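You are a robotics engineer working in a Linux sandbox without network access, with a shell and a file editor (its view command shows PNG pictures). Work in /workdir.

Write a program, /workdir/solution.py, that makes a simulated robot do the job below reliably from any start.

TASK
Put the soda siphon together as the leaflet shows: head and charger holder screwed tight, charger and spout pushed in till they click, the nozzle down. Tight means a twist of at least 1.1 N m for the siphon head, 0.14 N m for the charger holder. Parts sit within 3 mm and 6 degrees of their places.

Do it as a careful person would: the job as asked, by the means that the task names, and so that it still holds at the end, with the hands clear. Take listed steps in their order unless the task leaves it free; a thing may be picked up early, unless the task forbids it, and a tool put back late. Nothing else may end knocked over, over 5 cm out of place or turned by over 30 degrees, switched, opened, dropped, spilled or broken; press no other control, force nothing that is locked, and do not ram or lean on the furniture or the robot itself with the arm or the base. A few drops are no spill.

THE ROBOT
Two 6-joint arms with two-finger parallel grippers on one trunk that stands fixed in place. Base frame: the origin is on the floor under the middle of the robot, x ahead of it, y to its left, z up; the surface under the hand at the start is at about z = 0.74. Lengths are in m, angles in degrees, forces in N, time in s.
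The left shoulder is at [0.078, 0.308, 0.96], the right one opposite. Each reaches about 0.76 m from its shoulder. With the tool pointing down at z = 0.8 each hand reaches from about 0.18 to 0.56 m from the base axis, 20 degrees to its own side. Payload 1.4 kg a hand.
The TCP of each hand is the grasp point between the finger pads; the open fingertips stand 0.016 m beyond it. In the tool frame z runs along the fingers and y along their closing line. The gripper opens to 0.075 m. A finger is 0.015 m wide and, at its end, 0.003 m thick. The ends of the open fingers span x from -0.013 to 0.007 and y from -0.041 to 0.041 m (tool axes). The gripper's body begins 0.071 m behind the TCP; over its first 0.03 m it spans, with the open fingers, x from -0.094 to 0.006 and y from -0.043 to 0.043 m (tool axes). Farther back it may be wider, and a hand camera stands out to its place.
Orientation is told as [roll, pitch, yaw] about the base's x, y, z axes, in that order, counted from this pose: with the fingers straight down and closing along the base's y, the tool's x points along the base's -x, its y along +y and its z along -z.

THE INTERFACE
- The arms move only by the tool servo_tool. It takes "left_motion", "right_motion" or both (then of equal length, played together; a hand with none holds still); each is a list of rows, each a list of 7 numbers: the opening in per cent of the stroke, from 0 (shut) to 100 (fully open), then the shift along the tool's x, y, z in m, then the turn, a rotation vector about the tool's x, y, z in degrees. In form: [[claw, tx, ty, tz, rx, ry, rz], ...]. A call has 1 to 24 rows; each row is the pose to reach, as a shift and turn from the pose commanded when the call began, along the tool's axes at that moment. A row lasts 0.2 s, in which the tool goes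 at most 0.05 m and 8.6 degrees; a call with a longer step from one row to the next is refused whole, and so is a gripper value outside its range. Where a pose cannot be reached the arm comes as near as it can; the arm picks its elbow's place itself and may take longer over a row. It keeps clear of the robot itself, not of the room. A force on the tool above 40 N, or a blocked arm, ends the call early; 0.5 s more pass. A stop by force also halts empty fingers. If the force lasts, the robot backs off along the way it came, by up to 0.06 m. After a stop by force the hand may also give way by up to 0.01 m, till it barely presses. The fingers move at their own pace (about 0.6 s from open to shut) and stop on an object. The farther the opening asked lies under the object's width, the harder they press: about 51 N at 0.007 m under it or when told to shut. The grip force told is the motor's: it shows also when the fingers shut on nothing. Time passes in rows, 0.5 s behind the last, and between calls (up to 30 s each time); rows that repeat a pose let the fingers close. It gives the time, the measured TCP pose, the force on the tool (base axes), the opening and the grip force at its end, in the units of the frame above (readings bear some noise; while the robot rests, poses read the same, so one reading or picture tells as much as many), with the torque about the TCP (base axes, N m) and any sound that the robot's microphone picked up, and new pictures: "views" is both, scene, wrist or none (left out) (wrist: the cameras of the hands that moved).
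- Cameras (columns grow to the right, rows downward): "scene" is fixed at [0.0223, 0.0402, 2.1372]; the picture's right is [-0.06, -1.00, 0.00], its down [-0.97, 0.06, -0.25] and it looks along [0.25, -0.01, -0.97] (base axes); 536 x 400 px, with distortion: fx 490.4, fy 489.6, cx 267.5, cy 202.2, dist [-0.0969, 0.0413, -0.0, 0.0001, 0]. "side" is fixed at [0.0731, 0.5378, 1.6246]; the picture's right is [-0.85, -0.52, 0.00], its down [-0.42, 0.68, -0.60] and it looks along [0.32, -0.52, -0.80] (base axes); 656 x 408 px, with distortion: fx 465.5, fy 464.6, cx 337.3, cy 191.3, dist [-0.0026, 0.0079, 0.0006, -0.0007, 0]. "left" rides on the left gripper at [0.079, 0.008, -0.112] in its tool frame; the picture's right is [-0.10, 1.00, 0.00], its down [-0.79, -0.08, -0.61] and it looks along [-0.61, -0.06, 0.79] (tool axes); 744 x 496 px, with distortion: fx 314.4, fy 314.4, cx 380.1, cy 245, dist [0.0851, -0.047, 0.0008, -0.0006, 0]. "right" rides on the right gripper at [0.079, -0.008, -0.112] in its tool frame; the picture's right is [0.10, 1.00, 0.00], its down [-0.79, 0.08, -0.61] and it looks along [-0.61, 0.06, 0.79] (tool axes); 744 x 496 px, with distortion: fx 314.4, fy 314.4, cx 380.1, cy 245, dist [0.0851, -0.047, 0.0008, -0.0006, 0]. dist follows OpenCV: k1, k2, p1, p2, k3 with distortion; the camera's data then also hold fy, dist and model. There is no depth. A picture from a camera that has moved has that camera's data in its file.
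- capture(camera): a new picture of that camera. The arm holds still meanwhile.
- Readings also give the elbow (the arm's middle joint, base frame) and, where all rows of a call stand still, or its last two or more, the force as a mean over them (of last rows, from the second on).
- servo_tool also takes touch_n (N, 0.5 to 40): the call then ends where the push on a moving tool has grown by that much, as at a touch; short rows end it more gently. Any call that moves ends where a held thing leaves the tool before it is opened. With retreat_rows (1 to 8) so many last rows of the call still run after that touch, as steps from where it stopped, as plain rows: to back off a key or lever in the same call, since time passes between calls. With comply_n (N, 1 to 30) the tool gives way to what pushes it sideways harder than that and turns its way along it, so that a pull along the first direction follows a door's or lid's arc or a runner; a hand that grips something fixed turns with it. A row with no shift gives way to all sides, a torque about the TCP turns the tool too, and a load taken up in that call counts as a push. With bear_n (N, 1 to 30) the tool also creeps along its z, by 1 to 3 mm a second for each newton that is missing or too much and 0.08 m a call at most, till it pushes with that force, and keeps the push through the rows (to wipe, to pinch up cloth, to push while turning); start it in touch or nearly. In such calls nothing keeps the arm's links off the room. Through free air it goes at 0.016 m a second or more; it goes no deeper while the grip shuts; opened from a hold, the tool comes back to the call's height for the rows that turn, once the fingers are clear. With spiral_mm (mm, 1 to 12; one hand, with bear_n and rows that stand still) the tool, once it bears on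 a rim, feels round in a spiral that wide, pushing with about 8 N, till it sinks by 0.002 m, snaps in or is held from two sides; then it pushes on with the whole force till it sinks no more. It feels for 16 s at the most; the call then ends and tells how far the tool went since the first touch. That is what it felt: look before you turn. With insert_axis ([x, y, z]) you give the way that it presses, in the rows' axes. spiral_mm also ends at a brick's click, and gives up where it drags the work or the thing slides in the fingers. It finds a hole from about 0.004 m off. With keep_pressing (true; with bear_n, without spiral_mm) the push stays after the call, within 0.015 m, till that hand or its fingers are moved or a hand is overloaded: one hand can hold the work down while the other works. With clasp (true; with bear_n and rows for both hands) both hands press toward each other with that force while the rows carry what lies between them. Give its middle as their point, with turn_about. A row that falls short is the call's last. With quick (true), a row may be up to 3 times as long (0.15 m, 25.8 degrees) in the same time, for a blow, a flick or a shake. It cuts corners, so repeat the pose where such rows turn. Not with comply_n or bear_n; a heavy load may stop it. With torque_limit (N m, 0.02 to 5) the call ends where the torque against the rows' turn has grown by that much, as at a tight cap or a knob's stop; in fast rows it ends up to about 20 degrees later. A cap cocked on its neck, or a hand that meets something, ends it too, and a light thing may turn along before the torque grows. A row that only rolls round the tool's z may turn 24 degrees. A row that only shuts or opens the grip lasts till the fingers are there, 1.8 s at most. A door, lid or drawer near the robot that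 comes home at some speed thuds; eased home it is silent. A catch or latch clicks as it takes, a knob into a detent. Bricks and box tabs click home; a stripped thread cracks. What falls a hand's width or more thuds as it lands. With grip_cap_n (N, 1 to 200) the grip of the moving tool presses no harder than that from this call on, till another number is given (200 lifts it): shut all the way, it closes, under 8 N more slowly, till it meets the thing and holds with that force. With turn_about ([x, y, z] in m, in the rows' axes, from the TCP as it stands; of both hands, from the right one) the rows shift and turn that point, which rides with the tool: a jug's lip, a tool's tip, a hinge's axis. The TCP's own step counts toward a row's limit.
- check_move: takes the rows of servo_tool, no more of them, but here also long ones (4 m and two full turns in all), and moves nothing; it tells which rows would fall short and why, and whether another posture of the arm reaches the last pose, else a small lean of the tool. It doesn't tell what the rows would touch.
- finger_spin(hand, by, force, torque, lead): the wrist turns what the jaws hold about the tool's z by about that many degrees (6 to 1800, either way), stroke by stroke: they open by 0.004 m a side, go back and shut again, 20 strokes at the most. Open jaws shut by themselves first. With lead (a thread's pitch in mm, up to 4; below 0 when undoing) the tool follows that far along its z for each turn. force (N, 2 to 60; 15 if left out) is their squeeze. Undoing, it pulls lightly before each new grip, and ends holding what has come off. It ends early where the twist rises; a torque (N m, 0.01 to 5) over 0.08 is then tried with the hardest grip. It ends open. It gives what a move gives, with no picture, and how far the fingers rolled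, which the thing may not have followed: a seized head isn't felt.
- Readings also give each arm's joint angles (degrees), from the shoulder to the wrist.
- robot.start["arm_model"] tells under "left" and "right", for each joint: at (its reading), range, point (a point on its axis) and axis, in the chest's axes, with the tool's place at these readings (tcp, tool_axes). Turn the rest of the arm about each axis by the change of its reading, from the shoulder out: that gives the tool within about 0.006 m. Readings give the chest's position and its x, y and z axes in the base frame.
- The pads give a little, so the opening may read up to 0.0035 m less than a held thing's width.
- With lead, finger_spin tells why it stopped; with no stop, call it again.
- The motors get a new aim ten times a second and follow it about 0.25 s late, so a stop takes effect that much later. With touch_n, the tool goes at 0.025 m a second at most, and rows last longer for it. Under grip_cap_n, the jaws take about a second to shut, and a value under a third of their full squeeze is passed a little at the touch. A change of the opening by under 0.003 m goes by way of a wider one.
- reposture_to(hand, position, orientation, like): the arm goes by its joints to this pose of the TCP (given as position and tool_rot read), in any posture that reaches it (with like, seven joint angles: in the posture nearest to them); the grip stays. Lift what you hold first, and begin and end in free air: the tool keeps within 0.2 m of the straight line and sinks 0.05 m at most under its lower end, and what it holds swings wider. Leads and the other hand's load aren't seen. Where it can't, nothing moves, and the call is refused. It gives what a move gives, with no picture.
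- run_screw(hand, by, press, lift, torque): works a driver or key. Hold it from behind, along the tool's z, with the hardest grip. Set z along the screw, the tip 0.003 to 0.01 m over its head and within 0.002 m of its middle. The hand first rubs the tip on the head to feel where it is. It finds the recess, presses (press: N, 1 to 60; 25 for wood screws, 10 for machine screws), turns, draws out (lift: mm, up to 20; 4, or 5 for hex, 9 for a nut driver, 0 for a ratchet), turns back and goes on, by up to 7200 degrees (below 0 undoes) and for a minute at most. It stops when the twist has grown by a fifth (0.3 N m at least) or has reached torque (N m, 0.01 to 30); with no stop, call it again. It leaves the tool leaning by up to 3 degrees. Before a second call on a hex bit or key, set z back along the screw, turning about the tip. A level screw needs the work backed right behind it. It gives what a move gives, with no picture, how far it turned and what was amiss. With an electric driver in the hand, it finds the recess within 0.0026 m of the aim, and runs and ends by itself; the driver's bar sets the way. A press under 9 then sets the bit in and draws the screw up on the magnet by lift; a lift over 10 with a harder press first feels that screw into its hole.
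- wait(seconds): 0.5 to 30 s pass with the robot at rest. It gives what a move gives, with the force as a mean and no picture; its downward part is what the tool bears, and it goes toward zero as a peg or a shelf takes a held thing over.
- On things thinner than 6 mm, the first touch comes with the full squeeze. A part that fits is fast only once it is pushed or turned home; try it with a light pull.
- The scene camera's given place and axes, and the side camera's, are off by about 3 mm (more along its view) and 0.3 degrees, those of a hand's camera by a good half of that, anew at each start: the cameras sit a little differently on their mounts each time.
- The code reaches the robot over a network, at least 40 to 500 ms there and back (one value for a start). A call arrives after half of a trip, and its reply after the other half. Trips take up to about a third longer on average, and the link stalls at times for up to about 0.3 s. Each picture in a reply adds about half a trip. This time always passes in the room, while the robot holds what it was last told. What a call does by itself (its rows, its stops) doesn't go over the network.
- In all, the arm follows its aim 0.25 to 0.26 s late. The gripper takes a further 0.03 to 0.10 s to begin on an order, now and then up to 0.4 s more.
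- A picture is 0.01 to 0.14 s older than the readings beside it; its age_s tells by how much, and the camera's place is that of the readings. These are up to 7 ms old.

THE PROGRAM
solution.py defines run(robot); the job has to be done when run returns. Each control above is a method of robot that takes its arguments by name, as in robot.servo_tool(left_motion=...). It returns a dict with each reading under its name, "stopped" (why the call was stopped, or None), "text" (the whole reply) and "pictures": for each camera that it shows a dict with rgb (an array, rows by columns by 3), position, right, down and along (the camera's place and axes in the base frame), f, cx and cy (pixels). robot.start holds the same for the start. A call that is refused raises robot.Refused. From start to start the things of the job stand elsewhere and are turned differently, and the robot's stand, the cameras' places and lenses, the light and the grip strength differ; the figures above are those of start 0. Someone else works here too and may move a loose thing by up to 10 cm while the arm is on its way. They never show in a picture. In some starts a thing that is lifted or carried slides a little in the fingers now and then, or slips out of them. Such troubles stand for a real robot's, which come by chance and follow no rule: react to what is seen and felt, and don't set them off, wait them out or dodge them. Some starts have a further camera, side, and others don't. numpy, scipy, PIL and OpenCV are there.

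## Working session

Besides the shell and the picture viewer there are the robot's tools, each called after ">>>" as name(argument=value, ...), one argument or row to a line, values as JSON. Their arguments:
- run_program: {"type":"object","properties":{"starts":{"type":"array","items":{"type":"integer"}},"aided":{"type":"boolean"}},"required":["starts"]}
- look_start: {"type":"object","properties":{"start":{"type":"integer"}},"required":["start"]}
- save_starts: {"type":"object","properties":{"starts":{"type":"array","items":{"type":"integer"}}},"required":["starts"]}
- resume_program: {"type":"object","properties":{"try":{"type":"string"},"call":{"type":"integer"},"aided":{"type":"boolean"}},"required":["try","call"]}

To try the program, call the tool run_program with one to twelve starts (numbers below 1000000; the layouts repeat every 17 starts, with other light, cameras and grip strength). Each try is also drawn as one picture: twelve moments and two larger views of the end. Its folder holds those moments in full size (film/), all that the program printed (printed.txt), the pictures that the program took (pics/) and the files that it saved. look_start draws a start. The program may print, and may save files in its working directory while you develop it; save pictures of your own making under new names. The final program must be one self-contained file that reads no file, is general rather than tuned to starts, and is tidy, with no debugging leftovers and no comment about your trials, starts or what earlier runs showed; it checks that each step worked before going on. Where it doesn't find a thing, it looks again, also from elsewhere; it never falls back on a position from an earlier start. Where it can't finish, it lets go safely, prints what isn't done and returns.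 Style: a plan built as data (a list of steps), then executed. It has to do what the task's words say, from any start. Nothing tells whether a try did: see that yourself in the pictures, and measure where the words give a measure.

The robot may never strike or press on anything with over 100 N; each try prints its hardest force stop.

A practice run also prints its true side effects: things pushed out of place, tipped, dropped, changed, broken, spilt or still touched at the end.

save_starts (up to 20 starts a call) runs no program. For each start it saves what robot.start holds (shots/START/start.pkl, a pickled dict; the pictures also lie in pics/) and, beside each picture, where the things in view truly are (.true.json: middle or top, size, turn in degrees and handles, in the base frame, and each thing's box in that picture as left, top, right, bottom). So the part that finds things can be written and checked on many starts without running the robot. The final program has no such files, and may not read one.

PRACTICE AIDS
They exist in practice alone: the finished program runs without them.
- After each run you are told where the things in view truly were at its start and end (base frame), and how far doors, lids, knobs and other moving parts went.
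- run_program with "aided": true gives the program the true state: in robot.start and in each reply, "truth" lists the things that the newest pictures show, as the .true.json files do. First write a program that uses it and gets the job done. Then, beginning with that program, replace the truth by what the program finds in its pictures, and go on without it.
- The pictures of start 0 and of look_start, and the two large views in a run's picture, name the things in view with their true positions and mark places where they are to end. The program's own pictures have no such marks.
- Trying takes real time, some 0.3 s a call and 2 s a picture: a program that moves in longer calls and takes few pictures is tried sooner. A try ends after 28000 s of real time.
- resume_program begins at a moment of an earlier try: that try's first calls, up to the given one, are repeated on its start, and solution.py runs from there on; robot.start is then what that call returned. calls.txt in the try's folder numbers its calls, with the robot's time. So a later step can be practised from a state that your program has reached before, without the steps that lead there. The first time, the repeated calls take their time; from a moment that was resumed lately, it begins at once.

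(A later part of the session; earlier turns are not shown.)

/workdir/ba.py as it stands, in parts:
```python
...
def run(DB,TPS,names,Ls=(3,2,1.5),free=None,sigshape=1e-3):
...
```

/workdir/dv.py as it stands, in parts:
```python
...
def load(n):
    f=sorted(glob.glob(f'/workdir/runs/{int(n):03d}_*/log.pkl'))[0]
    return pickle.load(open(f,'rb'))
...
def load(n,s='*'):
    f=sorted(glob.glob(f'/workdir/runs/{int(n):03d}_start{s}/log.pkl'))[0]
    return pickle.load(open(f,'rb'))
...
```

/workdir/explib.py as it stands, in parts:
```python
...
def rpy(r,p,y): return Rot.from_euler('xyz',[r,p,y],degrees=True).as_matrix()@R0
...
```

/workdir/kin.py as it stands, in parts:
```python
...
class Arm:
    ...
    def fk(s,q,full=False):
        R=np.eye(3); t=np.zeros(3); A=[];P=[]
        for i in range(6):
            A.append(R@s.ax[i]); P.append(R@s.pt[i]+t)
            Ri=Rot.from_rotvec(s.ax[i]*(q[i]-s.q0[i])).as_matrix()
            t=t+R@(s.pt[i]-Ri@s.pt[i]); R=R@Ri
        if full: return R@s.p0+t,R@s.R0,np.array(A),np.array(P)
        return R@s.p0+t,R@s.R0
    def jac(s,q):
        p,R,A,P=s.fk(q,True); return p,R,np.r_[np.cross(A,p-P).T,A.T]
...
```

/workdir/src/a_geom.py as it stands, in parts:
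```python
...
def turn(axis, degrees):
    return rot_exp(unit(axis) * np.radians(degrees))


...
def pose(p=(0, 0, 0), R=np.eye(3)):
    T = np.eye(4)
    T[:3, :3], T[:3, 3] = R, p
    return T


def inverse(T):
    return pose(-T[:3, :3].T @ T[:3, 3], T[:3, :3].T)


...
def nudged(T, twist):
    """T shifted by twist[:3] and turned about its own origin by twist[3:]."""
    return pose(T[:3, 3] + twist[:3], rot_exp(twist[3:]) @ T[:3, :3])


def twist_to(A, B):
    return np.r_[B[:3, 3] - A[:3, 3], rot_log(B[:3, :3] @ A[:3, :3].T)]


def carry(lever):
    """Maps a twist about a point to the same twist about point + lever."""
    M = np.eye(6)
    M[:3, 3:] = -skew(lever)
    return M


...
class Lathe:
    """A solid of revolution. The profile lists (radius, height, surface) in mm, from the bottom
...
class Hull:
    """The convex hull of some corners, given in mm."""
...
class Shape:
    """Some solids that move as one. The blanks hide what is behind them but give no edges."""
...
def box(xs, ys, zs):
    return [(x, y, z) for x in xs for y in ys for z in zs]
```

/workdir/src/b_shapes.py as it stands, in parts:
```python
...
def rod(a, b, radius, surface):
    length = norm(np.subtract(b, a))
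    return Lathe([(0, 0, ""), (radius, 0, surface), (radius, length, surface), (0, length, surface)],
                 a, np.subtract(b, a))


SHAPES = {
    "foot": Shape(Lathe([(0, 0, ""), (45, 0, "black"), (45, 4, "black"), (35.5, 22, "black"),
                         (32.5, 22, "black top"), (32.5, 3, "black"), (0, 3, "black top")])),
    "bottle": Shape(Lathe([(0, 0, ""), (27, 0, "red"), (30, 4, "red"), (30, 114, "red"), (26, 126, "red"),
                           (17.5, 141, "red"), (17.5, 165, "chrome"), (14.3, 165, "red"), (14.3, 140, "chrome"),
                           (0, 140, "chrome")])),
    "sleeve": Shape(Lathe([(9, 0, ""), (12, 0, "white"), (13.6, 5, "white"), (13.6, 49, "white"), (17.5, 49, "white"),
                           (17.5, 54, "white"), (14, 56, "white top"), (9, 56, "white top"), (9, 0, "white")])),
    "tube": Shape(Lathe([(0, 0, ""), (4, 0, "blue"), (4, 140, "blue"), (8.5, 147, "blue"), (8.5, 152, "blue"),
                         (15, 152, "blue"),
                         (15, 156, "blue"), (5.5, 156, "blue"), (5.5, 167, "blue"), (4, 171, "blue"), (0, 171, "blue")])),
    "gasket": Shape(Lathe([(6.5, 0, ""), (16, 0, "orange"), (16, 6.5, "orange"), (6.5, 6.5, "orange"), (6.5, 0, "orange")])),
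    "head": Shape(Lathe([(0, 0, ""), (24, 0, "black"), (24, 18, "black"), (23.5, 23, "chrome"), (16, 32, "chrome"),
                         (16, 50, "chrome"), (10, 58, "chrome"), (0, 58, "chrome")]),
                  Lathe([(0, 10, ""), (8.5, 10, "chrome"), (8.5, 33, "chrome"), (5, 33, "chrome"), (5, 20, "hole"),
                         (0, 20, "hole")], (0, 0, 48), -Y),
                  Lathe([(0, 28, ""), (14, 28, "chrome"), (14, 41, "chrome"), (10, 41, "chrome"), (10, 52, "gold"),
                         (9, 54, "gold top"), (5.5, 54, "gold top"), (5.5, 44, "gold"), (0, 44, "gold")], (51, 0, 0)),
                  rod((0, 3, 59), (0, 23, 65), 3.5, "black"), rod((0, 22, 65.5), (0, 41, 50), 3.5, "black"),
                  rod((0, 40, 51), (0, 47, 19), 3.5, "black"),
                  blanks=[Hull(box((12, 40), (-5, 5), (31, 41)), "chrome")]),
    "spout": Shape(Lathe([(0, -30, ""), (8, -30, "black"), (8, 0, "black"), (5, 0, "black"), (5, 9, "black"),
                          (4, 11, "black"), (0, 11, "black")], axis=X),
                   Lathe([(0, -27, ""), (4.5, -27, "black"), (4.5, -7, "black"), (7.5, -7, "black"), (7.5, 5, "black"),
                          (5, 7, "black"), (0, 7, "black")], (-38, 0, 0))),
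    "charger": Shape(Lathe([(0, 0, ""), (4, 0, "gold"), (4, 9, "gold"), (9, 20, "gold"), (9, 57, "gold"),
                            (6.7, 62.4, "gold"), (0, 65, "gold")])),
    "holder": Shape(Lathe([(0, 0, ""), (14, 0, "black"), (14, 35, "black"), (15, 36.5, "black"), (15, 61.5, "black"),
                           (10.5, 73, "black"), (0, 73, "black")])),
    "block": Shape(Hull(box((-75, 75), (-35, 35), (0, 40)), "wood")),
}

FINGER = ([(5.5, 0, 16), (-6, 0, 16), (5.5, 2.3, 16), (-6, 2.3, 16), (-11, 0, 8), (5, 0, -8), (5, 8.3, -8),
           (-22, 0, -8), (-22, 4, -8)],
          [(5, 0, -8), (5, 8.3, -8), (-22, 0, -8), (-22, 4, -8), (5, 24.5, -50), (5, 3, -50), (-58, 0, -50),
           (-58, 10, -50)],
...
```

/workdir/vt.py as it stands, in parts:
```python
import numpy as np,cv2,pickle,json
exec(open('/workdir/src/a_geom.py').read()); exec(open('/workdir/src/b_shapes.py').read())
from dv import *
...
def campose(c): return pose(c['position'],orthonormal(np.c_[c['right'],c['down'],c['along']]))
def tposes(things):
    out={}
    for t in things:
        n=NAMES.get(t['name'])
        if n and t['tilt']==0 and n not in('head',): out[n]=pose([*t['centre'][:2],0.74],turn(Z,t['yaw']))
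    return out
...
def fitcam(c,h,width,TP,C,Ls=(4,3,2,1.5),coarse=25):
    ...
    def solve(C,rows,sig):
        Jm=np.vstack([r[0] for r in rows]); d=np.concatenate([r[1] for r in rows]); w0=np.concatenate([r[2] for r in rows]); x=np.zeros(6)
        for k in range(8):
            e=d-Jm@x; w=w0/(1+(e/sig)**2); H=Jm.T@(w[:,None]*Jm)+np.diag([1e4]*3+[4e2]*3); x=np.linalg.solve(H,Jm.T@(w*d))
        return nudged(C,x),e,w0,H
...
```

View /workdir/v/a.png

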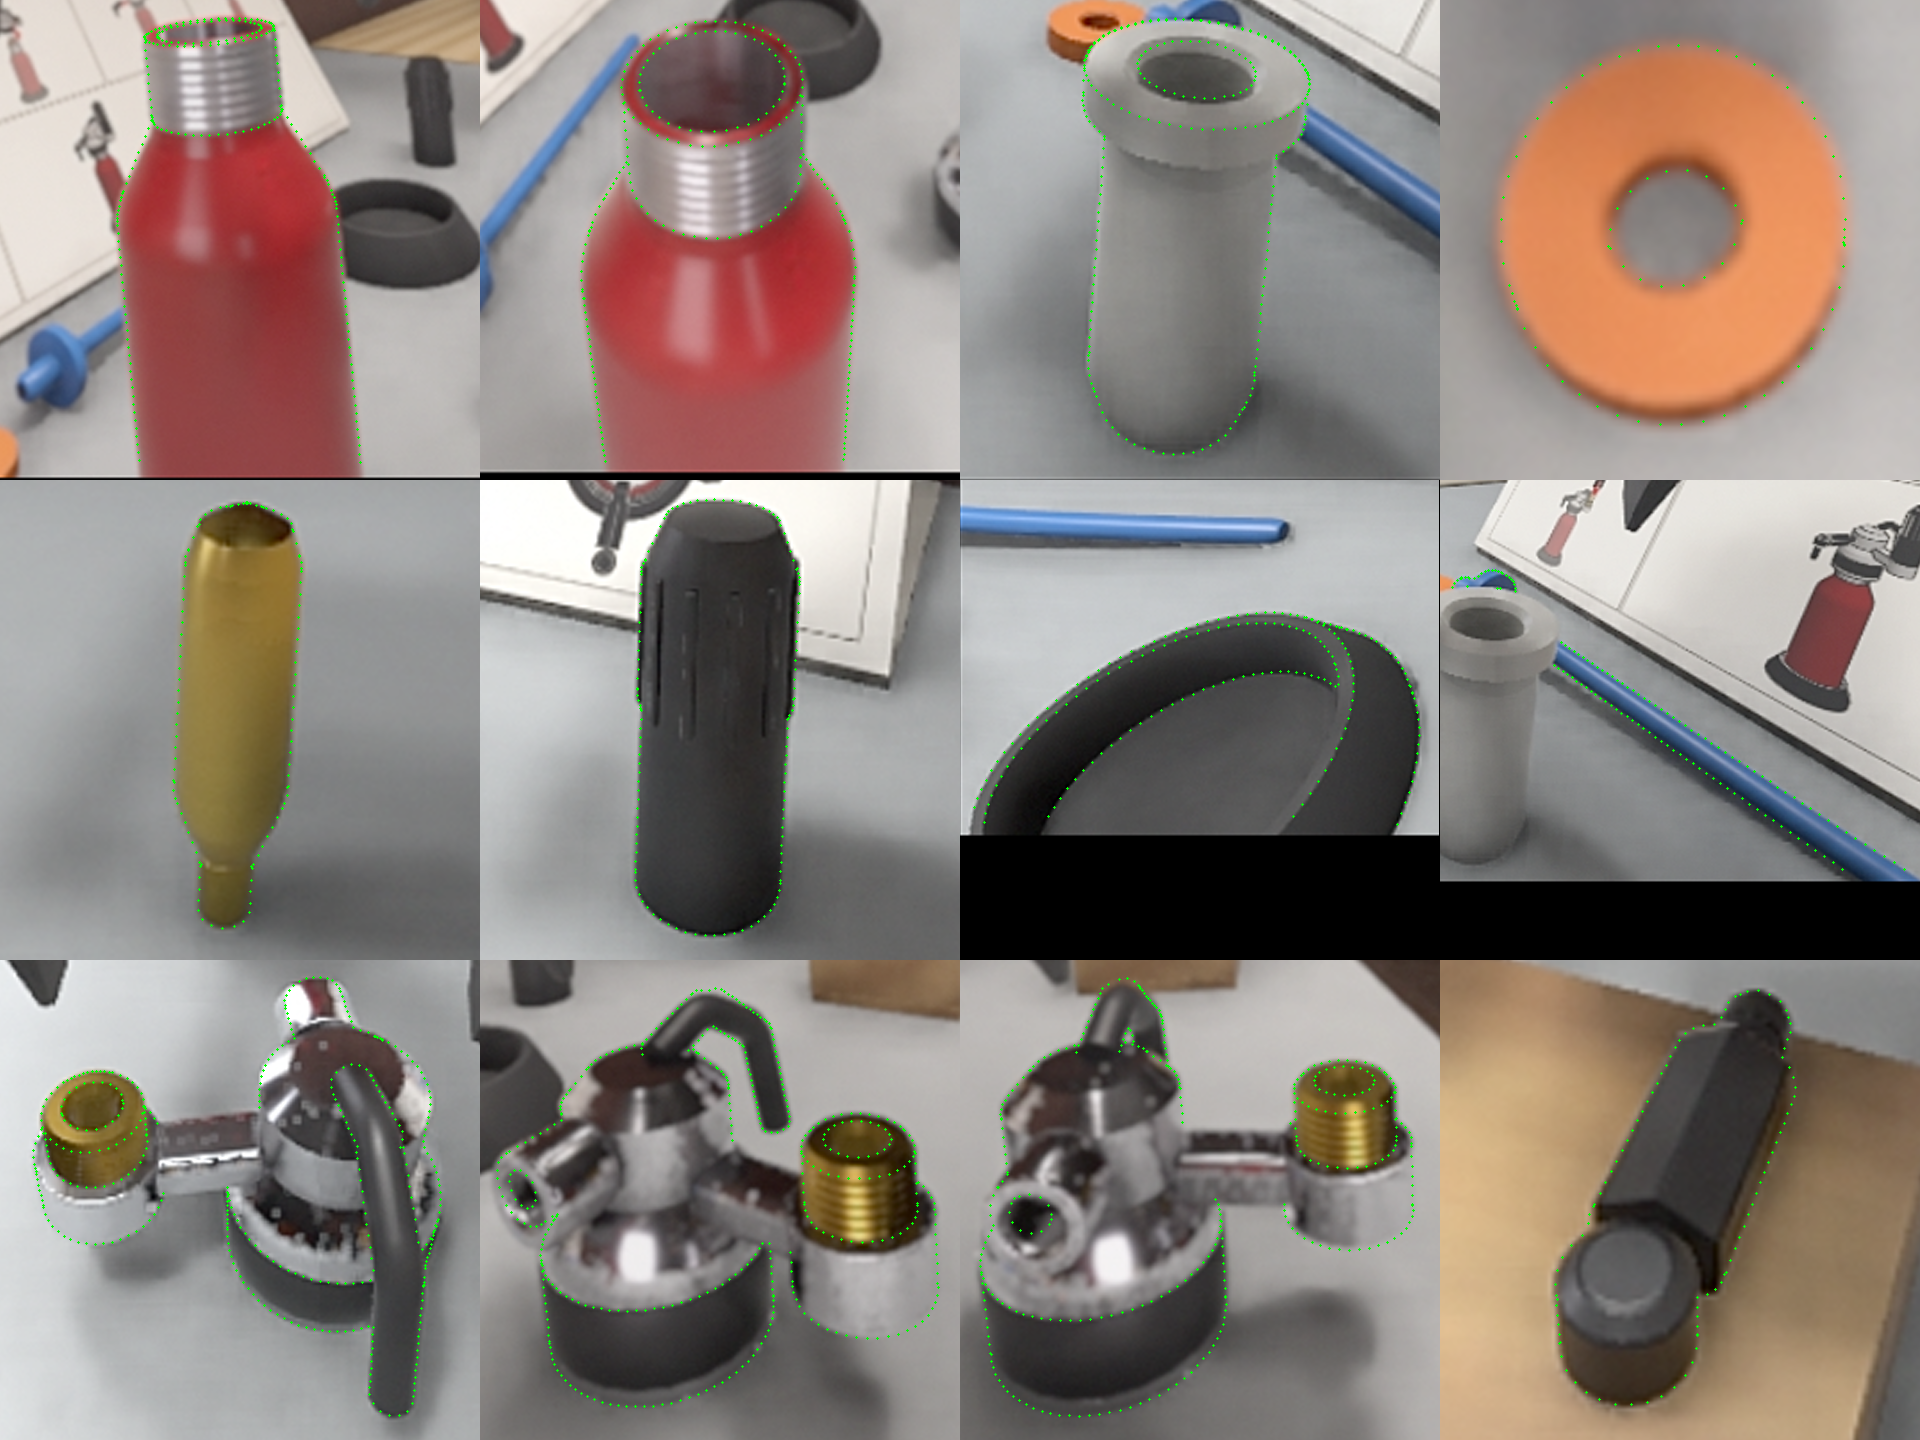

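```bash
cd /workdir; python3 - <<'E'
s=open('src/b_shapes.py').read()
a=s.index('SHAPES = {'); b=s.index('FINGER =')
s=s[:a]+'''SHAPES = {
    "foot": Shape(Lathe([(0, 0, ""), (44.9, 0, "black"), (44.9, 4.8, "black"), (35.5, 21.8, "black"),
                         (32.5, 21.8, "black top"), (32.5, 3, "black"), (0, 3, "black top")])),
    "bottle": Shape(Lathe([(0, 0, ""), (26.5, 0, "red"), (29.8, 4, "red"), (29.8, 117, "red"), (28.4, 121.4, "red"),
                           (17.6, 142.7, "red"), (17.6, 165, "chrome"), (14.3, 165, "red"), (14.3, 140, "chrome"),
                           (0, 140, "chrome")])),
    "sleeve": Shape(Lathe([(8, 0, ""), (12, 0, "white"), (13.5, 4, "white"), (13.5, 50, "white"), (17.5, 50, "white"),
                           (17.5, 56, "white"), (10.5, 56, "white top"), (8.5, 54, "white top"), (8, 0, "white")])),
    "tube": Shape(Lathe([(0, 0, ""), (4, 0, "blue"), (4, 138.5, "blue"), (9, 144.3, "blue"), (9, 150.5, "blue"),
                         (14.8, 150.5, "blue"), (14.8, 155, "blue"), (5.3, 155, "blue"), (5.3, 169, "blue"),
                         (4, 171, "blue"), (0, 171, "blue")])),
    "gasket": Shape(Lathe([(6.5, 0, ""), (16, 0, "orange"), (16, 6.5, "orange"), (6.5, 6.5, "orange"),
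                           (6.5, 0, "orange")])),
    "head": Shape(Lathe([(0, 0, ""), (24, 0, "chrome"), (24, 2.5, "chrome"), (24.8, 2.5, "black"), (24.8, 19.8, "black"),
                         (24, 19.8, "black"), (24, 23, "chrome"), (17.5, 32, "chrome"),
                         (17.5, 50, "chrome"), (12, 57.5, "chrome"), (0, 57.5, "chrome")]),
                  Lathe([(0, 10, ""), (9, 10, "chrome"), (9, 33, "chrome"), (5, 33, "chrome"), (5, 20, "hole"),
                         (0, 20, "hole")], (0, 0, 47), -Y),
                  Lathe([(0, 27, ""), (13.2, 27, "chrome"), (13.2, 41.7, "chrome"), (10.1, 41.7, "chrome"), (10.1, 53, "gold"),
                         (8.8, 54.4, "gold top"), (5.5, 54.4, "gold top"), (5.5, 44, "gold"), (0, 44, "gold")], (52, 0, 0)),
                  rod((0, 3, 58), (0, 23, 63.8), 4.1, "black"), rod((0, 23, 63.8), (0, 41, 49), 4.1, "black"),
                  rod((0, 40.4, 51), (0, 47, 21), 4.1, "black"),
                  blanks=[Hull(box((12, 40), (-5, 5), (31, 41)), "chrome")]),
    "spout": Shape(Lathe([(0, -28, ""), (8.1, -28, "black"), (8.1, 0, "black"), (4.6, 0, "black"), (4.6, 10.2, "black"),
                          (3.7, 12, "black"), (0, 12, "black")], axis=X),
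                   Lathe([(0, -27, ""), (4.6, -27, "black"), (4.6, -5, "black"), (7.3, -5, "black"), (7.3, 5, "black"),
                          (5.1, 7, "black"), (0, 7, "black")], (-35.7, 0, 0))),
    "charger": Shape(Lathe([(0, 0, ""), (4, 0, "gold"), (4, 8.7, "gold"), (8.9, 21, "gold"), (8.9, 57, "gold"),
                            (6.9, 62.5, "gold"), (0, 65.5, "gold")])),
    "holder": Shape(Lathe([(0, 0, ""), (14.2, 0, "black"), (14.2, 34.5, "black"), (15.1, 37, "black"),
                           (15.1, 61.5, "black"), (10.9, 72, "black"), (0, 73, "black")])),
    "block": Shape(Hull(box((-75, 75), (-35, 35), (0, 40)), "wood")),
}

'''+s[b:]
open('src/b_shapes.py','w').write(s)
E
cat > an8.py <<'E'
from ba import *
from kin import Arm,J
DB,TPS,S=pickle.load(open('db3.pkl','rb'))
st=load(4,0)[0]
for h in ['right','left']:
    A=Arm(st,h)
    for d in DB:
        if d['h']!=h or d['q']<0.5 or d['run']==3 or (d['run']==5 and d['tag']!='side'): continue
        o=d['o']; Tr=pose(o[h+'_position'],rpy(*o[h+'_tool_rot'])); Tt=d['C']@inverse(campose(d['c']))@Tr
        e=twist_to(Tr,Tt); q=np.radians(np.array(o[h+'_joint angles'])[J]); Jm=A.jac(q)[2]
        if h=='right' or d['i']%3==0: print(h[0],d['tag'][:4].ljust(4),np.degrees(q).round(),'tcp',e[:3]*1000,'rot',np.degrees(e[3:]),'dq',np.degrees(np.linalg.solve(Jm,e)))
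E
python3 an8.py
```

```text
r cal  [ 17. -14. 114.  52.  94.  10.] tcp [-4.4  4.1  5.9] rot [ 2.2 -2.  -0.3] dq [ 0.3 -2.9  1.5 -1.1 -1.1  1.2]
r back [ 21. -14. 114.  52.  96.  18.] tcp [-4.3  4.7  6.5] rot [ 2.2 -1.8 -0.2] dq [ 0.4 -2.7  1.3 -1.  -1.   1.2]
r back [ 15. -15. 116.  51.  94.   1.] tcp [-4.7  4.8  5.9] rot [ 1.9 -2.2 -0.1] dq [ 0.5 -3.   1.6 -1.  -0.9  1.1]
r back [ 18. -15. 116.  51.  94.   9.] tcp [-4.5  4.   6.2] rot [ 2.1 -2.  -0.2] dq [ 0.3 -2.9  1.4 -1.  -1.1  1.1]
r cal  [ 17. -23. 112.  66.  79. -50.] tcp [-5.2  2.7  6.4] rot [ 2.1 -2.1 -0.1] dq [ 0.1 -3.   1.1 -0.8 -1.2  0.8]
r cal  [ 41. -20. 108.  65.  95. -72.] tcp [-7.3  4.4  5. ] rot [ 2.6 -1.  -0.2] dq [ 1.4 -2.3  0.9 -0.8 -0.5  2. ]
r cal  [36. 27. 65. 65. 92. 84.] tcp [-5.1  6.5  7.1] rot [ 2.1 -1.1 -0.1] dq [ 0.8 -2.1  2.4 -2.4 -0.6  1.2]
r cal  [24. 47. 40. 71. 77. 70.] tcp [-3.3  1.7  7.7] rot [ 1.9 -1.5 -0.5] dq [ 0.1 -4.8  7.9 -5.4 -0.8  0.9]
r cal  [49. 14. 88. 61. 83. 28.] tcp [-7.2  6.8  4.6] rot [ 2.2 -0.5 -0.5] dq [ 1.1 -1.9  1.8 -2.1 -0.6  1.8]
r cal  [ 34.  17.  87.  53. 106.   8.] tcp [-5.9  6.5  3.2] rot [ 2.5 -1.2 -0.1] dq [ 0.7 -2.3  2.6 -2.2 -1.   1.4]
r cal  [ 30.  26.  73.  51.  83. -61.] tcp [-4.9  2.4  5.2] rot [ 2.3 -1.4 -0.1] dq [ 0.1 -3.   4.1 -3.5 -1.   0.8]
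r cal  [ 7. 22. 74. 75. 70. 21.] tcp [-1.8  2.1  6.2] rot [ 1.5 -2.2 -0.5] dq [-0.2 -2.7  2.8 -2.5 -1.2  0.5]
r cal  [ 40.  11.  98.  39. 102. -62.] tcp [-5.4  2.8  3.5] rot [ 2.5 -0.9 -0.1] dq [ 0.4 -2.2  2.4 -2.2 -0.9  1.1]
r back [ 41.   9. 103.  37. 103. -56.] tcp [-5.5  3.5  3.2] rot [ 2.4 -0.9  0.1] dq [ 0.5 -2.1  2.2 -2.  -0.8  1. ]
r back [ 39.  11.  97.  39. 103. -69.] tcp [-6.3  3.6  4.5] rot [ 2.6 -1.1  0.2] dq [ 0.5 -2.5  2.6 -2.4 -0.9  1. ]
r back [ 39.  11. 100.  38. 103. -64.] tcp [-5.3  2.6  3.8] rot [ 2.3 -1.   0. ] dq [ 0.4 -2.3  2.4 -2.2 -0.8  1. ]
r cal  [ 17.  -1. 108.  54.  90.   8.] tcp [-4.   4.7  5.1] rot [ 2.  -2.1 -0.3] dq [ 0.4 -2.9  2.1 -1.7 -1.   1. ]
r cal  [  9. -14. 107.  80.  86. -43.] tcp [-3.3  3.7  3.6] rot [ 1.9 -2.5 -0.6] dq [-0.1 -2.8  1.1 -1.1 -1.4  0.7]
r cal  [ 54.  -5. 112.  56. 109. -25.] tcp [-8.9  5.6  1.6] rot [ 2.5 -0.3 -0.4] dq [ 1.5 -1.8  1.1 -0.8 -0.6  2.3]
r cal  [ 55.   2. 106.  52. 104. -12.] tcp [-8.2  5.5  2.5] rot [ 2.4 -0.4 -0.4] dq [ 1.3 -1.8  1.4 -1.3 -0.4  2. ]
r cal  [ 30.  -8. 118.  39. 109.  28.] tcp [-5.8  7.1  6.1] rot [ 2.3 -1.3  0.3] dq [ 1.1 -2.3  1.1 -0.6 -0.7  1.4]
r cal  [ 59.   4.  98.  64. 114. -50.] tcp [-9.   4.6  0.3] rot [ 2.7 -0.  -0.6] dq [ 1.3 -1.5  1.2 -1.  -0.9  2.3]
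r cal  [ 62.   7.  97.  67. 112. -51.] tcp [-9.   5.3  0.1] rot [ 2.6 -0.  -0.8] dq [ 1.3 -1.2  1.  -1.1 -0.8  2.5]
r cal  [ 20.  33.  63.  73. 107.  70.] tcp [-2.1  6.2  4. ] rot [ 2.1 -1.7 -0.5] dq [ 0.4 -2.5  3.2 -2.7 -1.1  1.1]
r cal  [  1.   6. 111.  40.  64.  70.] tcp [-4.   0.2 10.2] rot [ 1.4 -2.2 -0.1] dq [-0.5 -2.8  2.  -1.5 -1.4  0.2]
r back [  2.   6. 109.  40.  64.  77.] tcp [-2.9 -1.7 11. ] rot [ 1.5 -2.2 -0.3] dq [-0.8 -2.5  1.7 -1.5 -1.5  0.2]
r back [  1.   3. 115.  38.  64.  65.] tcp [-3.4  0.6 10.5] rot [ 1.5 -2.2 -0.1] dq [-0.5 -2.7  1.6 -1.2 -1.4  0.3]
r back [  2.   3. 113.  38.  64.  70.] tcp [-2.6 -1.5 11.1] rot [ 1.5 -2.1 -0.4] dq [-0.8 -2.5  1.4 -1.1 -1.4  0.3]
r cal  [31.  7. 86. 74. 85. -1.] tcp [-4.9  4.9  4.5] rot [ 2.4 -1.3 -0.7] dq [ 0.5 -2.5  2.  -2.  -1.1  1.4]
r cal  [ 53.  14.  82.  54. 107.  81.] tcp [-7.8  7.   6.6] rot [ 2.3 -0.3  0. ] dq [ 1.2 -1.3  1.  -1.2 -0.4  1.6]
r cal  [20. -0. 92. 70. 74. 32.] tcp [-3.5  3.6  7.5] rot [ 2.  -1.8 -0.6] dq [ 0.3 -2.5  1.5 -1.7 -0.9  1.3]
r cal  [50. 22. 66. 79. 88. -4.] tcp [-7.3  6.7  2.8] rot [ 2.4 -0.4 -0.7] dq [ 0.9 -2.   2.3 -2.4 -0.8  1.9]
r cal  [ 34.  -5. 107.  71. 100. -60.] tcp [-6.3  5.2  1.2] rot [ 2.8 -1.4 -0.6] dq [ 0.8 -2.7  1.8 -1.6 -1.4  1.5]
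r cal  [ 52.   8.  93.  72. 111. -10.] tcp [-8.4  6.1 -0.2] rot [ 2.7 -0.4 -0.8] dq [ 1.1 -1.7  1.5 -1.4 -1.1  2.2]
r cal  [ 43.   5.  93.  69.  85. -23.] tcp [-7.   5.6  3.5] rot [ 2.2 -0.9 -0.4] dq [ 1.1 -2.3  1.9 -1.9 -0.6  1.7]
r side [ -9.  17. 127.  -5.  84.  -8.] tcp [-2.7 -0.1  8. ] rot [ 1.1 -2.8  0.5] dq [-0.9 -2.5  2.8 -2.9 -2.1 -0. ]
r side [ 10.  21. 121.  -5.  86.  -4.] tcp [-3.8  1.2  7.7] rot [ 1.7 -2.1  0.5] dq [-0.4 -2.4  3.  -2.9 -1.6  0.2]
r side [ 36.  42.  89.   9.  80. -13.] tcp [-4.3 -0.2  5.2] rot [ 1.8 -1.1 -0.1] dq [ 0.  -2.3  3.9 -3.7 -0.5  0.6]
l back [ 59.   1.  97.  57. 114.   6.] tcp [-6.2 -1.   1.6] rot [-0.8 -0.5  0.3] dq [ 1.1 -1.1  1.  -0.3  0.6  1.4]
l cal  [12.  3. 99. 66. 78. 75.] tcp [-3.7 -0.9  4.7] rot [-0.3 -1.1  0.1] dq [ 0.3 -1.8  1.  -0.5 -0.   0.4]
l cal  [ 48.   2.  93.  62.  89. -55.] tcp [-3.5  0.7  2.8] rot [-0.8 -0.8  0.5] dq [ 0.5 -1.5  1.2 -0.9  0.4  0.9]
l cal  [45. 14. 79. 83. 91. -9.] tcp [-3.6 -1.2  1.5] rot [-0.6 -0.9  0.6] dq [ 0.6 -1.4  1.3 -1.   0.3  1.2]
l back [ 69.  11. 104.  38. 109. -61.] tcp [-3.5  1.   0.9] rot [-0.7 -0.1  0.1] dq [ 0.4 -0.9  1.1 -0.7  0.1  0.6]
l cal  [45. 26. 63. 72. 73. 69.] tcp [-4.4 -2.3  1.8] rot [-0.2 -0.7  0.1] dq [ 0.8 -1.1  1.2 -1.   0.6  0.8]
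l cal  [ 55.  16.  65.  79. 102. -19.] tcp [-5.1 -1.4  2.2] rot [-0.9 -0.6  0.2] dq [ 0.8 -1.4  1.4 -1.   0.3  0.9]
l cal  [ 32.  38.  45.  81.  74. -70.] tcp [-1.8  0.6  3.4] rot [-0.6 -0.9  0.4] dq [ 0.1 -2.2  3.1 -2.1  0.1  0.5]
l back [ 67.  17.  76.  68. 103. -43.] tcp [-6.3 -2.3  1.3] rot [-0.8 -0.4  0.2] dq [ 1.1 -0.8  1.  -0.8  0.5  1.2]
l cal  [ 25.  -8. 108.  63.  70. -59.] tcp [-2.   2.   3.2] rot [-0.6 -1.1  0.5] dq [-0.2 -1.7  1.  -0.6  0.   0.4]
l cal  [ 6.  9. 93. 66. 74. 51.] tcp [-2.9  0.7  4. ] rot [-0.3 -1.2  0.2] dq [-0.1 -1.8  1.3 -0.8 -0.1  0.1]
l cal  [ 58.  42.  40.  77. 111. -35.] tcp [-4.5 -1.4  1.3] rot [-0.9 -0.5  0.4] dq [ 0.6 -1.7  2.9 -1.8  0.3  0.9]
l side [ 15.  -7. 134.   7.  70. -20.] tcp [-4.3  3.7  3.7] rot [-0.5 -1.   0.2] dq [-0.5 -2.2  1.6 -0.5 -0.4 -0.1]
l side [ 42.  19. 124.  -1.  70. -23.] tcp [-2.7  3.3  1.7] rot [-0.5 -0.7  0.3] dq [-0.  -1.4  2.  -1.6  0.2  0.2]
```

```bash
cd /workdir; cat > an9.py <<'E'
from ba import *
from kin import Arm,J
DB0,TPS,S=pickle.load(open('db3.pkl','rb'))
DB0=[d for d in DB0 if d['q']>0.45]
TPS[0]['head']=TPS[0]['head']@pose(R=turn(Z,-1))
D15=[d for d in pickle.load(open('db.pkl','rb')) if d['s']==15]
TPS[15]=tposes(load(4,15)[0]['truth'])
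# refit with the median world-frame error as the first guess
for h in ('left','right'):
    E=[]
    for d in D15:
        if d['h']==h:
            Tr=pose(d['o'][h+'_position'],rpy(*d['o'][h+'_tool_rot'])); d['Tr']=Tr; d['M']=inverse(Tr)@campose(d['c']); E.append(twist_to(Tr,d['C']@inverse(d['M'])))
    e=np.median(E,0)
    for d in D15:
        if d['h']==h:
            r=fitcam(d['c'],h,.075,TPS[15],nudged(d['Tr'],e)@d['M'],coarse=14); d['C']=r[0]; d['q']=r[2]
DB=DB0+[d for d in D15 if d['q']>.45]
run(DB,TPS,list(TPS[0]),Ls=(2.5,2,1.5),sigshape=1e-3)
pickle.dump((DB,TPS,SHAPES),open('db4.pkl','wb'))
pickle.dump([{**{k:v for k,v in d.items() if k!='c'},'Cr':campose(d['c'])} for d in DB],open('poses.pkl','wb'))
E
python3 an9.py | grep -v "^L" ; cat > an10.py <<'E'
from ba import *
from kin import Arm,J
DB=pickle.load(open('poses.pkl','rb'))
st=load(4,0)[0]
def frames(A,q):
    p,R,ax,P=A.fk(q,True); return p,R,ax,P
def basis(A,q,dirn):
    p,R,ax,P=A.fk(q,True); Jm=np.r_[np.cross(ax,p-P).T,ax.T]; B={}
    side=ax[1]; Rp=np.c_[np.cross(side,Z),side,Z]
    for i in range(6):
        B[f'off{i}']=Jm[:,i]; B[f'offrot{i}']=np.r_[0,0,0,ax[i]]; B[f'offpos{i}']=np.r_[Jm[:3,i],0,0,0]; B[f'gain{i}']=Jm[:,i]*(q[i]-A.lim[i].mean()); B[f'back{i}']=Jm[:,i]*dirn[i]
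        B[f'grav{i}']=Jm[:,i]*(np.cross(p-R[:,2]*.12-R[:,0]*.04-P[i],-Z)@ax[i])
    for i in range(3):
        e=np.eye(3)[i]
        for n,M in(('w',np.eye(3)),('t',R),('p',Rp)):
            B[f'{n}pos{i}']=np.r_[M@e,0,0,0]; B[f'{n}rot{i}']=np.r_[0,0,0,M@e]
        B[f'base{i}']=np.r_[np.cross(e,p-P[0]),e]
        for j in range(3):
            B[f'lin{i}{j}']=np.r_[e*(p-[.35,0,.9])[j],0,0,0]; B[f'rlin{i}{j}']=np.r_[0,0,0,e*(p-[.35,0,.9])[j]]
    return B
def data(s,h):
    A=Arm(st,h); out=[]; prev=None
    for d in DB:
        if d['h']!=h or d['s']!=s or d['q']<0.5 or d['tag']=='hand': continue
        o=d['o']; Tr=pose(o[h+'_position'],rpy(*o[h+'_tool_rot'])); Tt=d['C']@inverse(d['Cr'])@Tr
        q=np.radians(np.array(o[h+'_joint angles'])[J]); dirn=np.zeros(6) if prev is None or d['run']!=4 else np.sign(q-prev); prev=q
        M=carry(d['C'][:3,3]-Tt[:3,3]); Cov=np.linalg.inv(M.T@d['H']@M)*4+np.diag([2e-4]*3+[1e-3]*3)**2
        out.append((twist_to(Tr,Tt),np.linalg.cholesky(np.linalg.inv(Cov)).T,basis(A,q,dirn),d))
    return out
def fit(D,keys):
    Am=np.vstack([W@np.array([B[k] for k in keys]).T for e,W,B,d in D]); b=np.concatenate([W@e for e,W,B,d in D])
    x=np.linalg.lstsq(Am,b,rcond=1e-8)[0]; r=np.array([e-np.array([B[k] for k in keys]).T@x for e,W,B,d in D])
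    return ((Am@x-b)**2).mean(),x,r
if __name__=='__main__':
  DS=[data(s,h) for s in(0,15) for h in('right','left')]
  G={g:[k for k in DS[0][0][2] if k.rstrip('0123456789')==g] for g in {k.rstrip('0123456789') for k in DS[0][0][2]}}
  keys=[]
  for it in range(7):
    sc={g:sum(np.log(fit(D,keys+ks)[0]) for D in DS)+0.08*len(ks) for g,ks in G.items() if ks[0] not in keys}
    g=min(sc,key=sc.get); keys+=G[g]; print('+',g,[(k,round(v,1)) for k,v in sorted(sc.items(),key=lambda t:t[1])[:4]])
    for D in DS:
        c,x,r=fit(D,keys); print('    ',len(D),round(c,2),r[:,:3].std(0)*1000,np.array2string(np.degrees(r[:,3:].std(0)),precision=2))
E
python3 an10.py
```

```text
foot [ 0. -0. -0.] [(-0.0, -0.0), (44.7, -0.0), (44.7, 4.9), (35.5, 21.6), (32.5, 21.6), (32.5, 2.9), (0.0, 2.9)]
bottle [0. 0. 0.] [(-0.0, -0.0), (25.9, -0.0), (29.6, 4.4), (29.6, 117.0), (28.7, 120.5), (17.7, 142.6), (17.7, 165.2), (14.3, 165.2), (14.3, 140.1), (0.0, 140.1)]
sleeve [-0.  0. -0.] [(8.1, -0.3), (12.0, -0.3), (13.7, 4.1), (13.7, 50.0), (17.7, 50.0), (17.7, 55.7), (10.7, 55.7), (9.3, 53.8), (7.7, -0.1)]
gasket [-0. -0. -0.] [(6.2, -0.1), (16.0, -0.1), (16.0, 6.4), (6.2, 6.4), (6.2, -0.1)]
charger [-0.  0.  0.] [(-0.0, 1.2), (3.9, 1.2), (3.9, 8.4), (8.7, 21.2), (8.7, 57.1), (7.0, 62.8), (0.1, 66.3)]
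holder [ 0.  0. -0.] [(0.0, 0.1), (14.2, 0.1), (14.2, 34.2), (15.1, 37.1), (15.1, 61.4), (10.9, 71.6), (0.0, 73.0)]
head [-0. -0.  0.] [(-0.0, 0.5), (24.3, 0.5), (24.3, 3.0), (24.9, 3.0), (24.9, 20.0), (24.9, 20.0), (24.9, 22.7), (18.0, 32.0), (18.0, 51.2), (12.1, 57.2), (0.0, 57.2)]
head [-0.5  0.7 44.8] [(0.0, 10.0), (9.3, 10.0), (9.3, 33.0), (4.9, 33.0), (4.9, 20.0), (0.0, 20.0)]
head [52.1 -0.9  0.2] [(0.0, 26.6), (13.0, 26.6), (13.0, 42.2), (10.2, 42.2), (10.2, 52.7), (8.9, 54.5), (6.0, 54.5), (6.0, 44.0), (0.0, 44.0)]
head [ 0.1  3.6 58. ] [(-0.0, 0.3), (4.2, 0.3), (4.2, 20.1), (0.0, 20.1)]
head [ 0.6 23.7 63.2] [(-0.0, 0.3), (4.2, 0.3), (4.2, 22.9), (0.0, 22.9)]
head [ 0.7 40.6 51.1] [(-0.0, 0.2), (4.0, 0.2), (4.0, 30.1), (0.0, 30.1)]
spout [ 0.  0. -0.] [(-0.0, -27.5), (8.1, -27.5), (8.1, -0.1), (4.6, -0.1), (4.6, 10.2), (3.7, 11.9), (0.0, 11.9)]
spout [-35.8  -0.1   0. ] [(0.0, -27.0), (4.7, -27.0), (4.7, -4.8), (7.3, -4.8), (7.3, 4.9), (5.0, 6.8), (0.0, 6.8)]
tube [-0.  0.  0.] [(-0.0, 0.2), (4.0, 0.2), (4.0, 138.4), (8.9, 143.9), (8.9, 149.9), (14.7, 149.9), (14.7, 154.8), (5.3, 154.8), (5.3, 169.1), (3.7, 170.8), (0.0, 170.8)]
+ off [('off', np.float64(13.1)), ('offrot', np.float64(16.7)), ('prot', np.float64(17.4)), ('wrot', np.float64(18.6))]
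     57 49.0 [1.5 2.4 3.6] [0.18 0.26 0.21]
     47 18.54 [1.8 2.1 1.6] [0.17 0.21 0.18]
     33 23.09 [2.  5.4 4.4] [0.91 0.48 0.28]
     32 13.82 [2.2 1.9 1.4] [0.29 0.34 0.21]
+ lin [('lin', np.float64(10.2)), ('wpos', np.float64(10.5)), ('gain', np.float64(10.9)), ('grav', np.float64(11.3))]
     57 18.87 [1.6 1.7 1.6] [0.26 0.26 0.21]
     47 9.18 [1.5 1.2 1.6] [0.22 0.26 0.18]
     33 14.6 [2.2 5.5 4.5] [0.93 0.5  0.29]
     32 5.0 [1.5 1.2 1.1] [0.3  0.34 0.21]
+ wpos [('wpos', np.float64(8.4)), ('gain', np.float64(8.5)), ('ppos', np.float64(8.8)), ('wrot', np.float64(8.8))]
     57 10.6 [1.3 1.3 0.8] [0.25 0.26 0.22]
     47 6.66 [1.4 1.1 1. ] [0.2  0.28 0.19]
     33 13.54 [2.1 5.3 4.2] [0.91 0.41 0.28]
     32 3.53 [1.4 1.2 0.7] [0.25 0.27 0.21]
+ tpos [('tpos', np.float64(6.7)), ('gain', np.float64(7.5)), ('trot', np.float64(7.6)), ('grav', np.float64(7.7))]
     57 5.22 [0.7 0.8 0.6] [0.27 0.27 0.24]
     47 4.73 [1.1 0.7 0.8] [0.19 0.29 0.19]
     33 10.45 [1.7 5.1 4.2] [0.9  0.36 0.28]
     32 2.41 [1.2 1.  0.7] [0.24 0.26 0.21]
+ base [('base', np.float64(5.7)), ('wrot', np.float64(5.7)), ('back', np.float64(5.9)), ('prot', np.float64(6.1))]
     57 4.05 [0.7 0.7 0.5] [0.18 0.27 0.2 ]
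     47 3.27 [0.8 0.7 0.6] [0.17 0.2  0.18]
     33 8.79 [1.9 5.1 3.9] [0.89 0.4  0.27]
     32 1.98 [1.2 0.9 0.6] [0.19 0.26 0.21]
+ back [('back', np.float64(4.5)), ('trot', np.float64(5.2)), ('grav', np.float64(5.3)), ('gain', np.float64(5.3))]
     57 3.44 [0.7 0.6 0.5] [0.16 0.26 0.19]
     47 2.22 [0.6 0.5 0.6] [0.15 0.19 0.15]
     33 6.17 [1.7 4.7 3.9] [0.92 0.38 0.21]
     32 1.22 [1.1 0.8 0.5] [0.18 0.28 0.16]
+ trot [('trot', np.float64(3.7)), ('grav', np.float64(3.7)), ('gain', np.float64(3.8)), ('ppos', np.float64(4.1))]
     57 3.4 [0.7 0.6 0.5] [0.16 0.26 0.19]
     47 1.94 [0.6 0.4 0.7] [0.14 0.18 0.11]
     33 5.53 [2.  4.4 3.7] [0.92 0.44 0.29]
     32 0.88 [1.  0.8 0.6] [0.16 0.24 0.14]
```

```bash
cd /workdir; cat > an11.py <<'E'
from an10 import *
np.set_printoptions(precision=2,suppress=True,linewidth=200)
DS=[data(s,h) for s in(0,15) for h in('right','left')]
G={g:[k for k in DS[0][0][2] if k.rstrip('0123456789')==g] for g in {k.rstrip('0123456789') for k in DS[0][0][2]}}
SG=dict(off=.04,wpos=.008,tpos=.004,trot=.01,base=.015,back=.003,grav=.06,gain=.01,lin=.01,rlin=.02,wrot=.02,prot=.02,ppos=.005,offrot=.03,offpos=.01)
def rfit(D,gs):
    keys=[k for g in gs for k in G[g]]; s=np.array([SG[g] for g in gs for k in G[g]])
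    As=np.array([W@np.array([B[k] for k in keys]).T for e,W,B,d in D])*s; bs=np.array([W@e for e,W,B,d in D]); w=np.ones(len(D))
    for it in range(12):
        H=np.einsum('n,nij,nik->jk',w,As,As)+np.eye(len(s)); x=np.linalg.solve(H,np.einsum('n,nij,ni->j',w,As,bs))
        c=((As@x-bs)**2).mean(1); w=1/(1+c/np.median(c)/2)/max(np.median(c),1)*1.5
    r=np.array([e-np.array([B[k] for k in keys]).T@(x*s) for e,W,B,d in D])
    ev=len(D)*6*np.log(np.median(c))/2+np.linalg.slogdet(H)[1]/2+x@x/2
    return ev,np.median(c),dict(zip(keys,x*s)),r
gs=[]
for it in range(8):
    sc={g:sum(rfit(D,gs+[g])[0] for D in DS) for g in G if g not in gs}
    g=min(sc,key=sc.get); gs.append(g); print('+',g,[(k,int(v)) for k,v in sorted(sc.items(),key=lambda t:t[1])[:5]],[round(rfit(D,gs)[1],1).item() for D in DS])
for gs in (['off','wpos','tpos','trot','base','back','grav'],):
  for D in DS:
    ev,c,x,r=rfit(D,gs); print(len(D),c.round(2),1.48*np.median(np.abs(r[:,:3]),0)*1000,np.degrees(1.48*np.median(np.abs(r[:,3:]),0)))
    print('  '+' '.join(f"{g}{np.array([x[k] for k in G[g]])*(1000 if 'pos' in g else 57.3)}" for g in gs))
E
python3 an11.py
```

```text
+ off [('off', 1625), ('offrot', 1880), ('prot', 2085), ('wrot', 2238), ('trot', 2456)] [47.3, 14.0, 17.6, 9.1]
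+ wpos [('wpos', 1166), ('lin', 1249), ('gain', 1295), ('grav', 1397), ('tpos', 1469)] [10.1, 7.9, 5.4, 6.0]
+ base [('base', 944), ('wrot', 948), ('offpos', 990), ('rlin', 990), ('lin', 994)] [6.2, 5.5, 2.8, 3.5]
+ tpos [('tpos', 656), ('back', 723), ('gain', 737), ('grav', 749), ('trot', 840)] [3.6, 2.5, 1.1, 2.0]
+ back [('back', 360), ('grav', 522), ('gain', 588), ('ppos', 600), ('rlin', 613)] [1.6, 1.3, 0.5, 1.0]
+ grav [('grav', 176), ('trot', 271), ('rlin', 288), ('lin', 314), ('gain', 323)] [1.0, 0.8, 0.3, 0.7]
+ lin [('lin', 126), ('trot', 158), ('gain', 162), ('ppos', 186), ('prot', 208)] [0.8, 0.7, 0.3, 0.5]
+ trot [('trot', 87), ('offpos', 99), ('ppos', 105), ('offrot', 112), ('gain', 122)] [0.7, 0.5, 0.3, 0.4]
57 1.03 [0.37 0.48 0.56] [0.09 0.12 0.08]
  off[-0.45  0.08  0.51 -2.4  -1.88  0.47] wpos[-8.85 -2.04  0.79] tpos[ 1.05  0.83 -0.86] trot[ 0.11 -0.01  0.02] base[-0.15 -0.97 -0.06] back[-0.13 -0.02  0.01  0.01 -0.08 -0.05] grav[ 0.    1.25 -1.73  7.7  12.98  0.72]
47 0.7 [0.51 0.54 0.47] [0.08 0.08 0.07]
  off[-0.09  0.31  0.07 -1.41 -0.56  0.35] wpos[-4.5   2.2   0.64] tpos[ 1.57  0.61 -2.31] trot[-0.13 -0.09 -0.03] base[ 0.08 -0.78  0.01] back[-0.14 -0.03 -0.01  0.01 -0.06 -0.1 ] grav[ 0.    0.72  0.41  5.16 12.54 -0.04]
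33 0.33 [0.73 0.57 0.72] [0.08 0.1  0.08]
  off[-0.2   0.33 -0.04  3.08 -1.38 -6.23] wpos[14.06  1.53 -2.97] tpos[ 1.33 -1.44 -3.05] trot[ 0.   -0.03 -0.37] base[-0.53 -1.17 -0.03] back[-0.12 -0.08 -0.01 -0.01 -0.06 -0.09] grav[ 0.    0.98  0.52  1.91  5.93 -0.15]
32 0.48 [0.74 0.68 0.69] [0.11 0.13 0.09]
  off[-0.47 -0.02  0.07  2.52 -2.23  2.16] wpos[10.21  4.65 -3.59] tpos[ 0.72  1.14 -1.96] trot[-0.3   0.12 -0.15] base[ 0.26 -0.87  0.07] back[-0.12 -0.04 -0.03 -0.03 -0.05 -0.08] grav[ 0.    1.5   0.21  1.5   7.26 -0.53]
```

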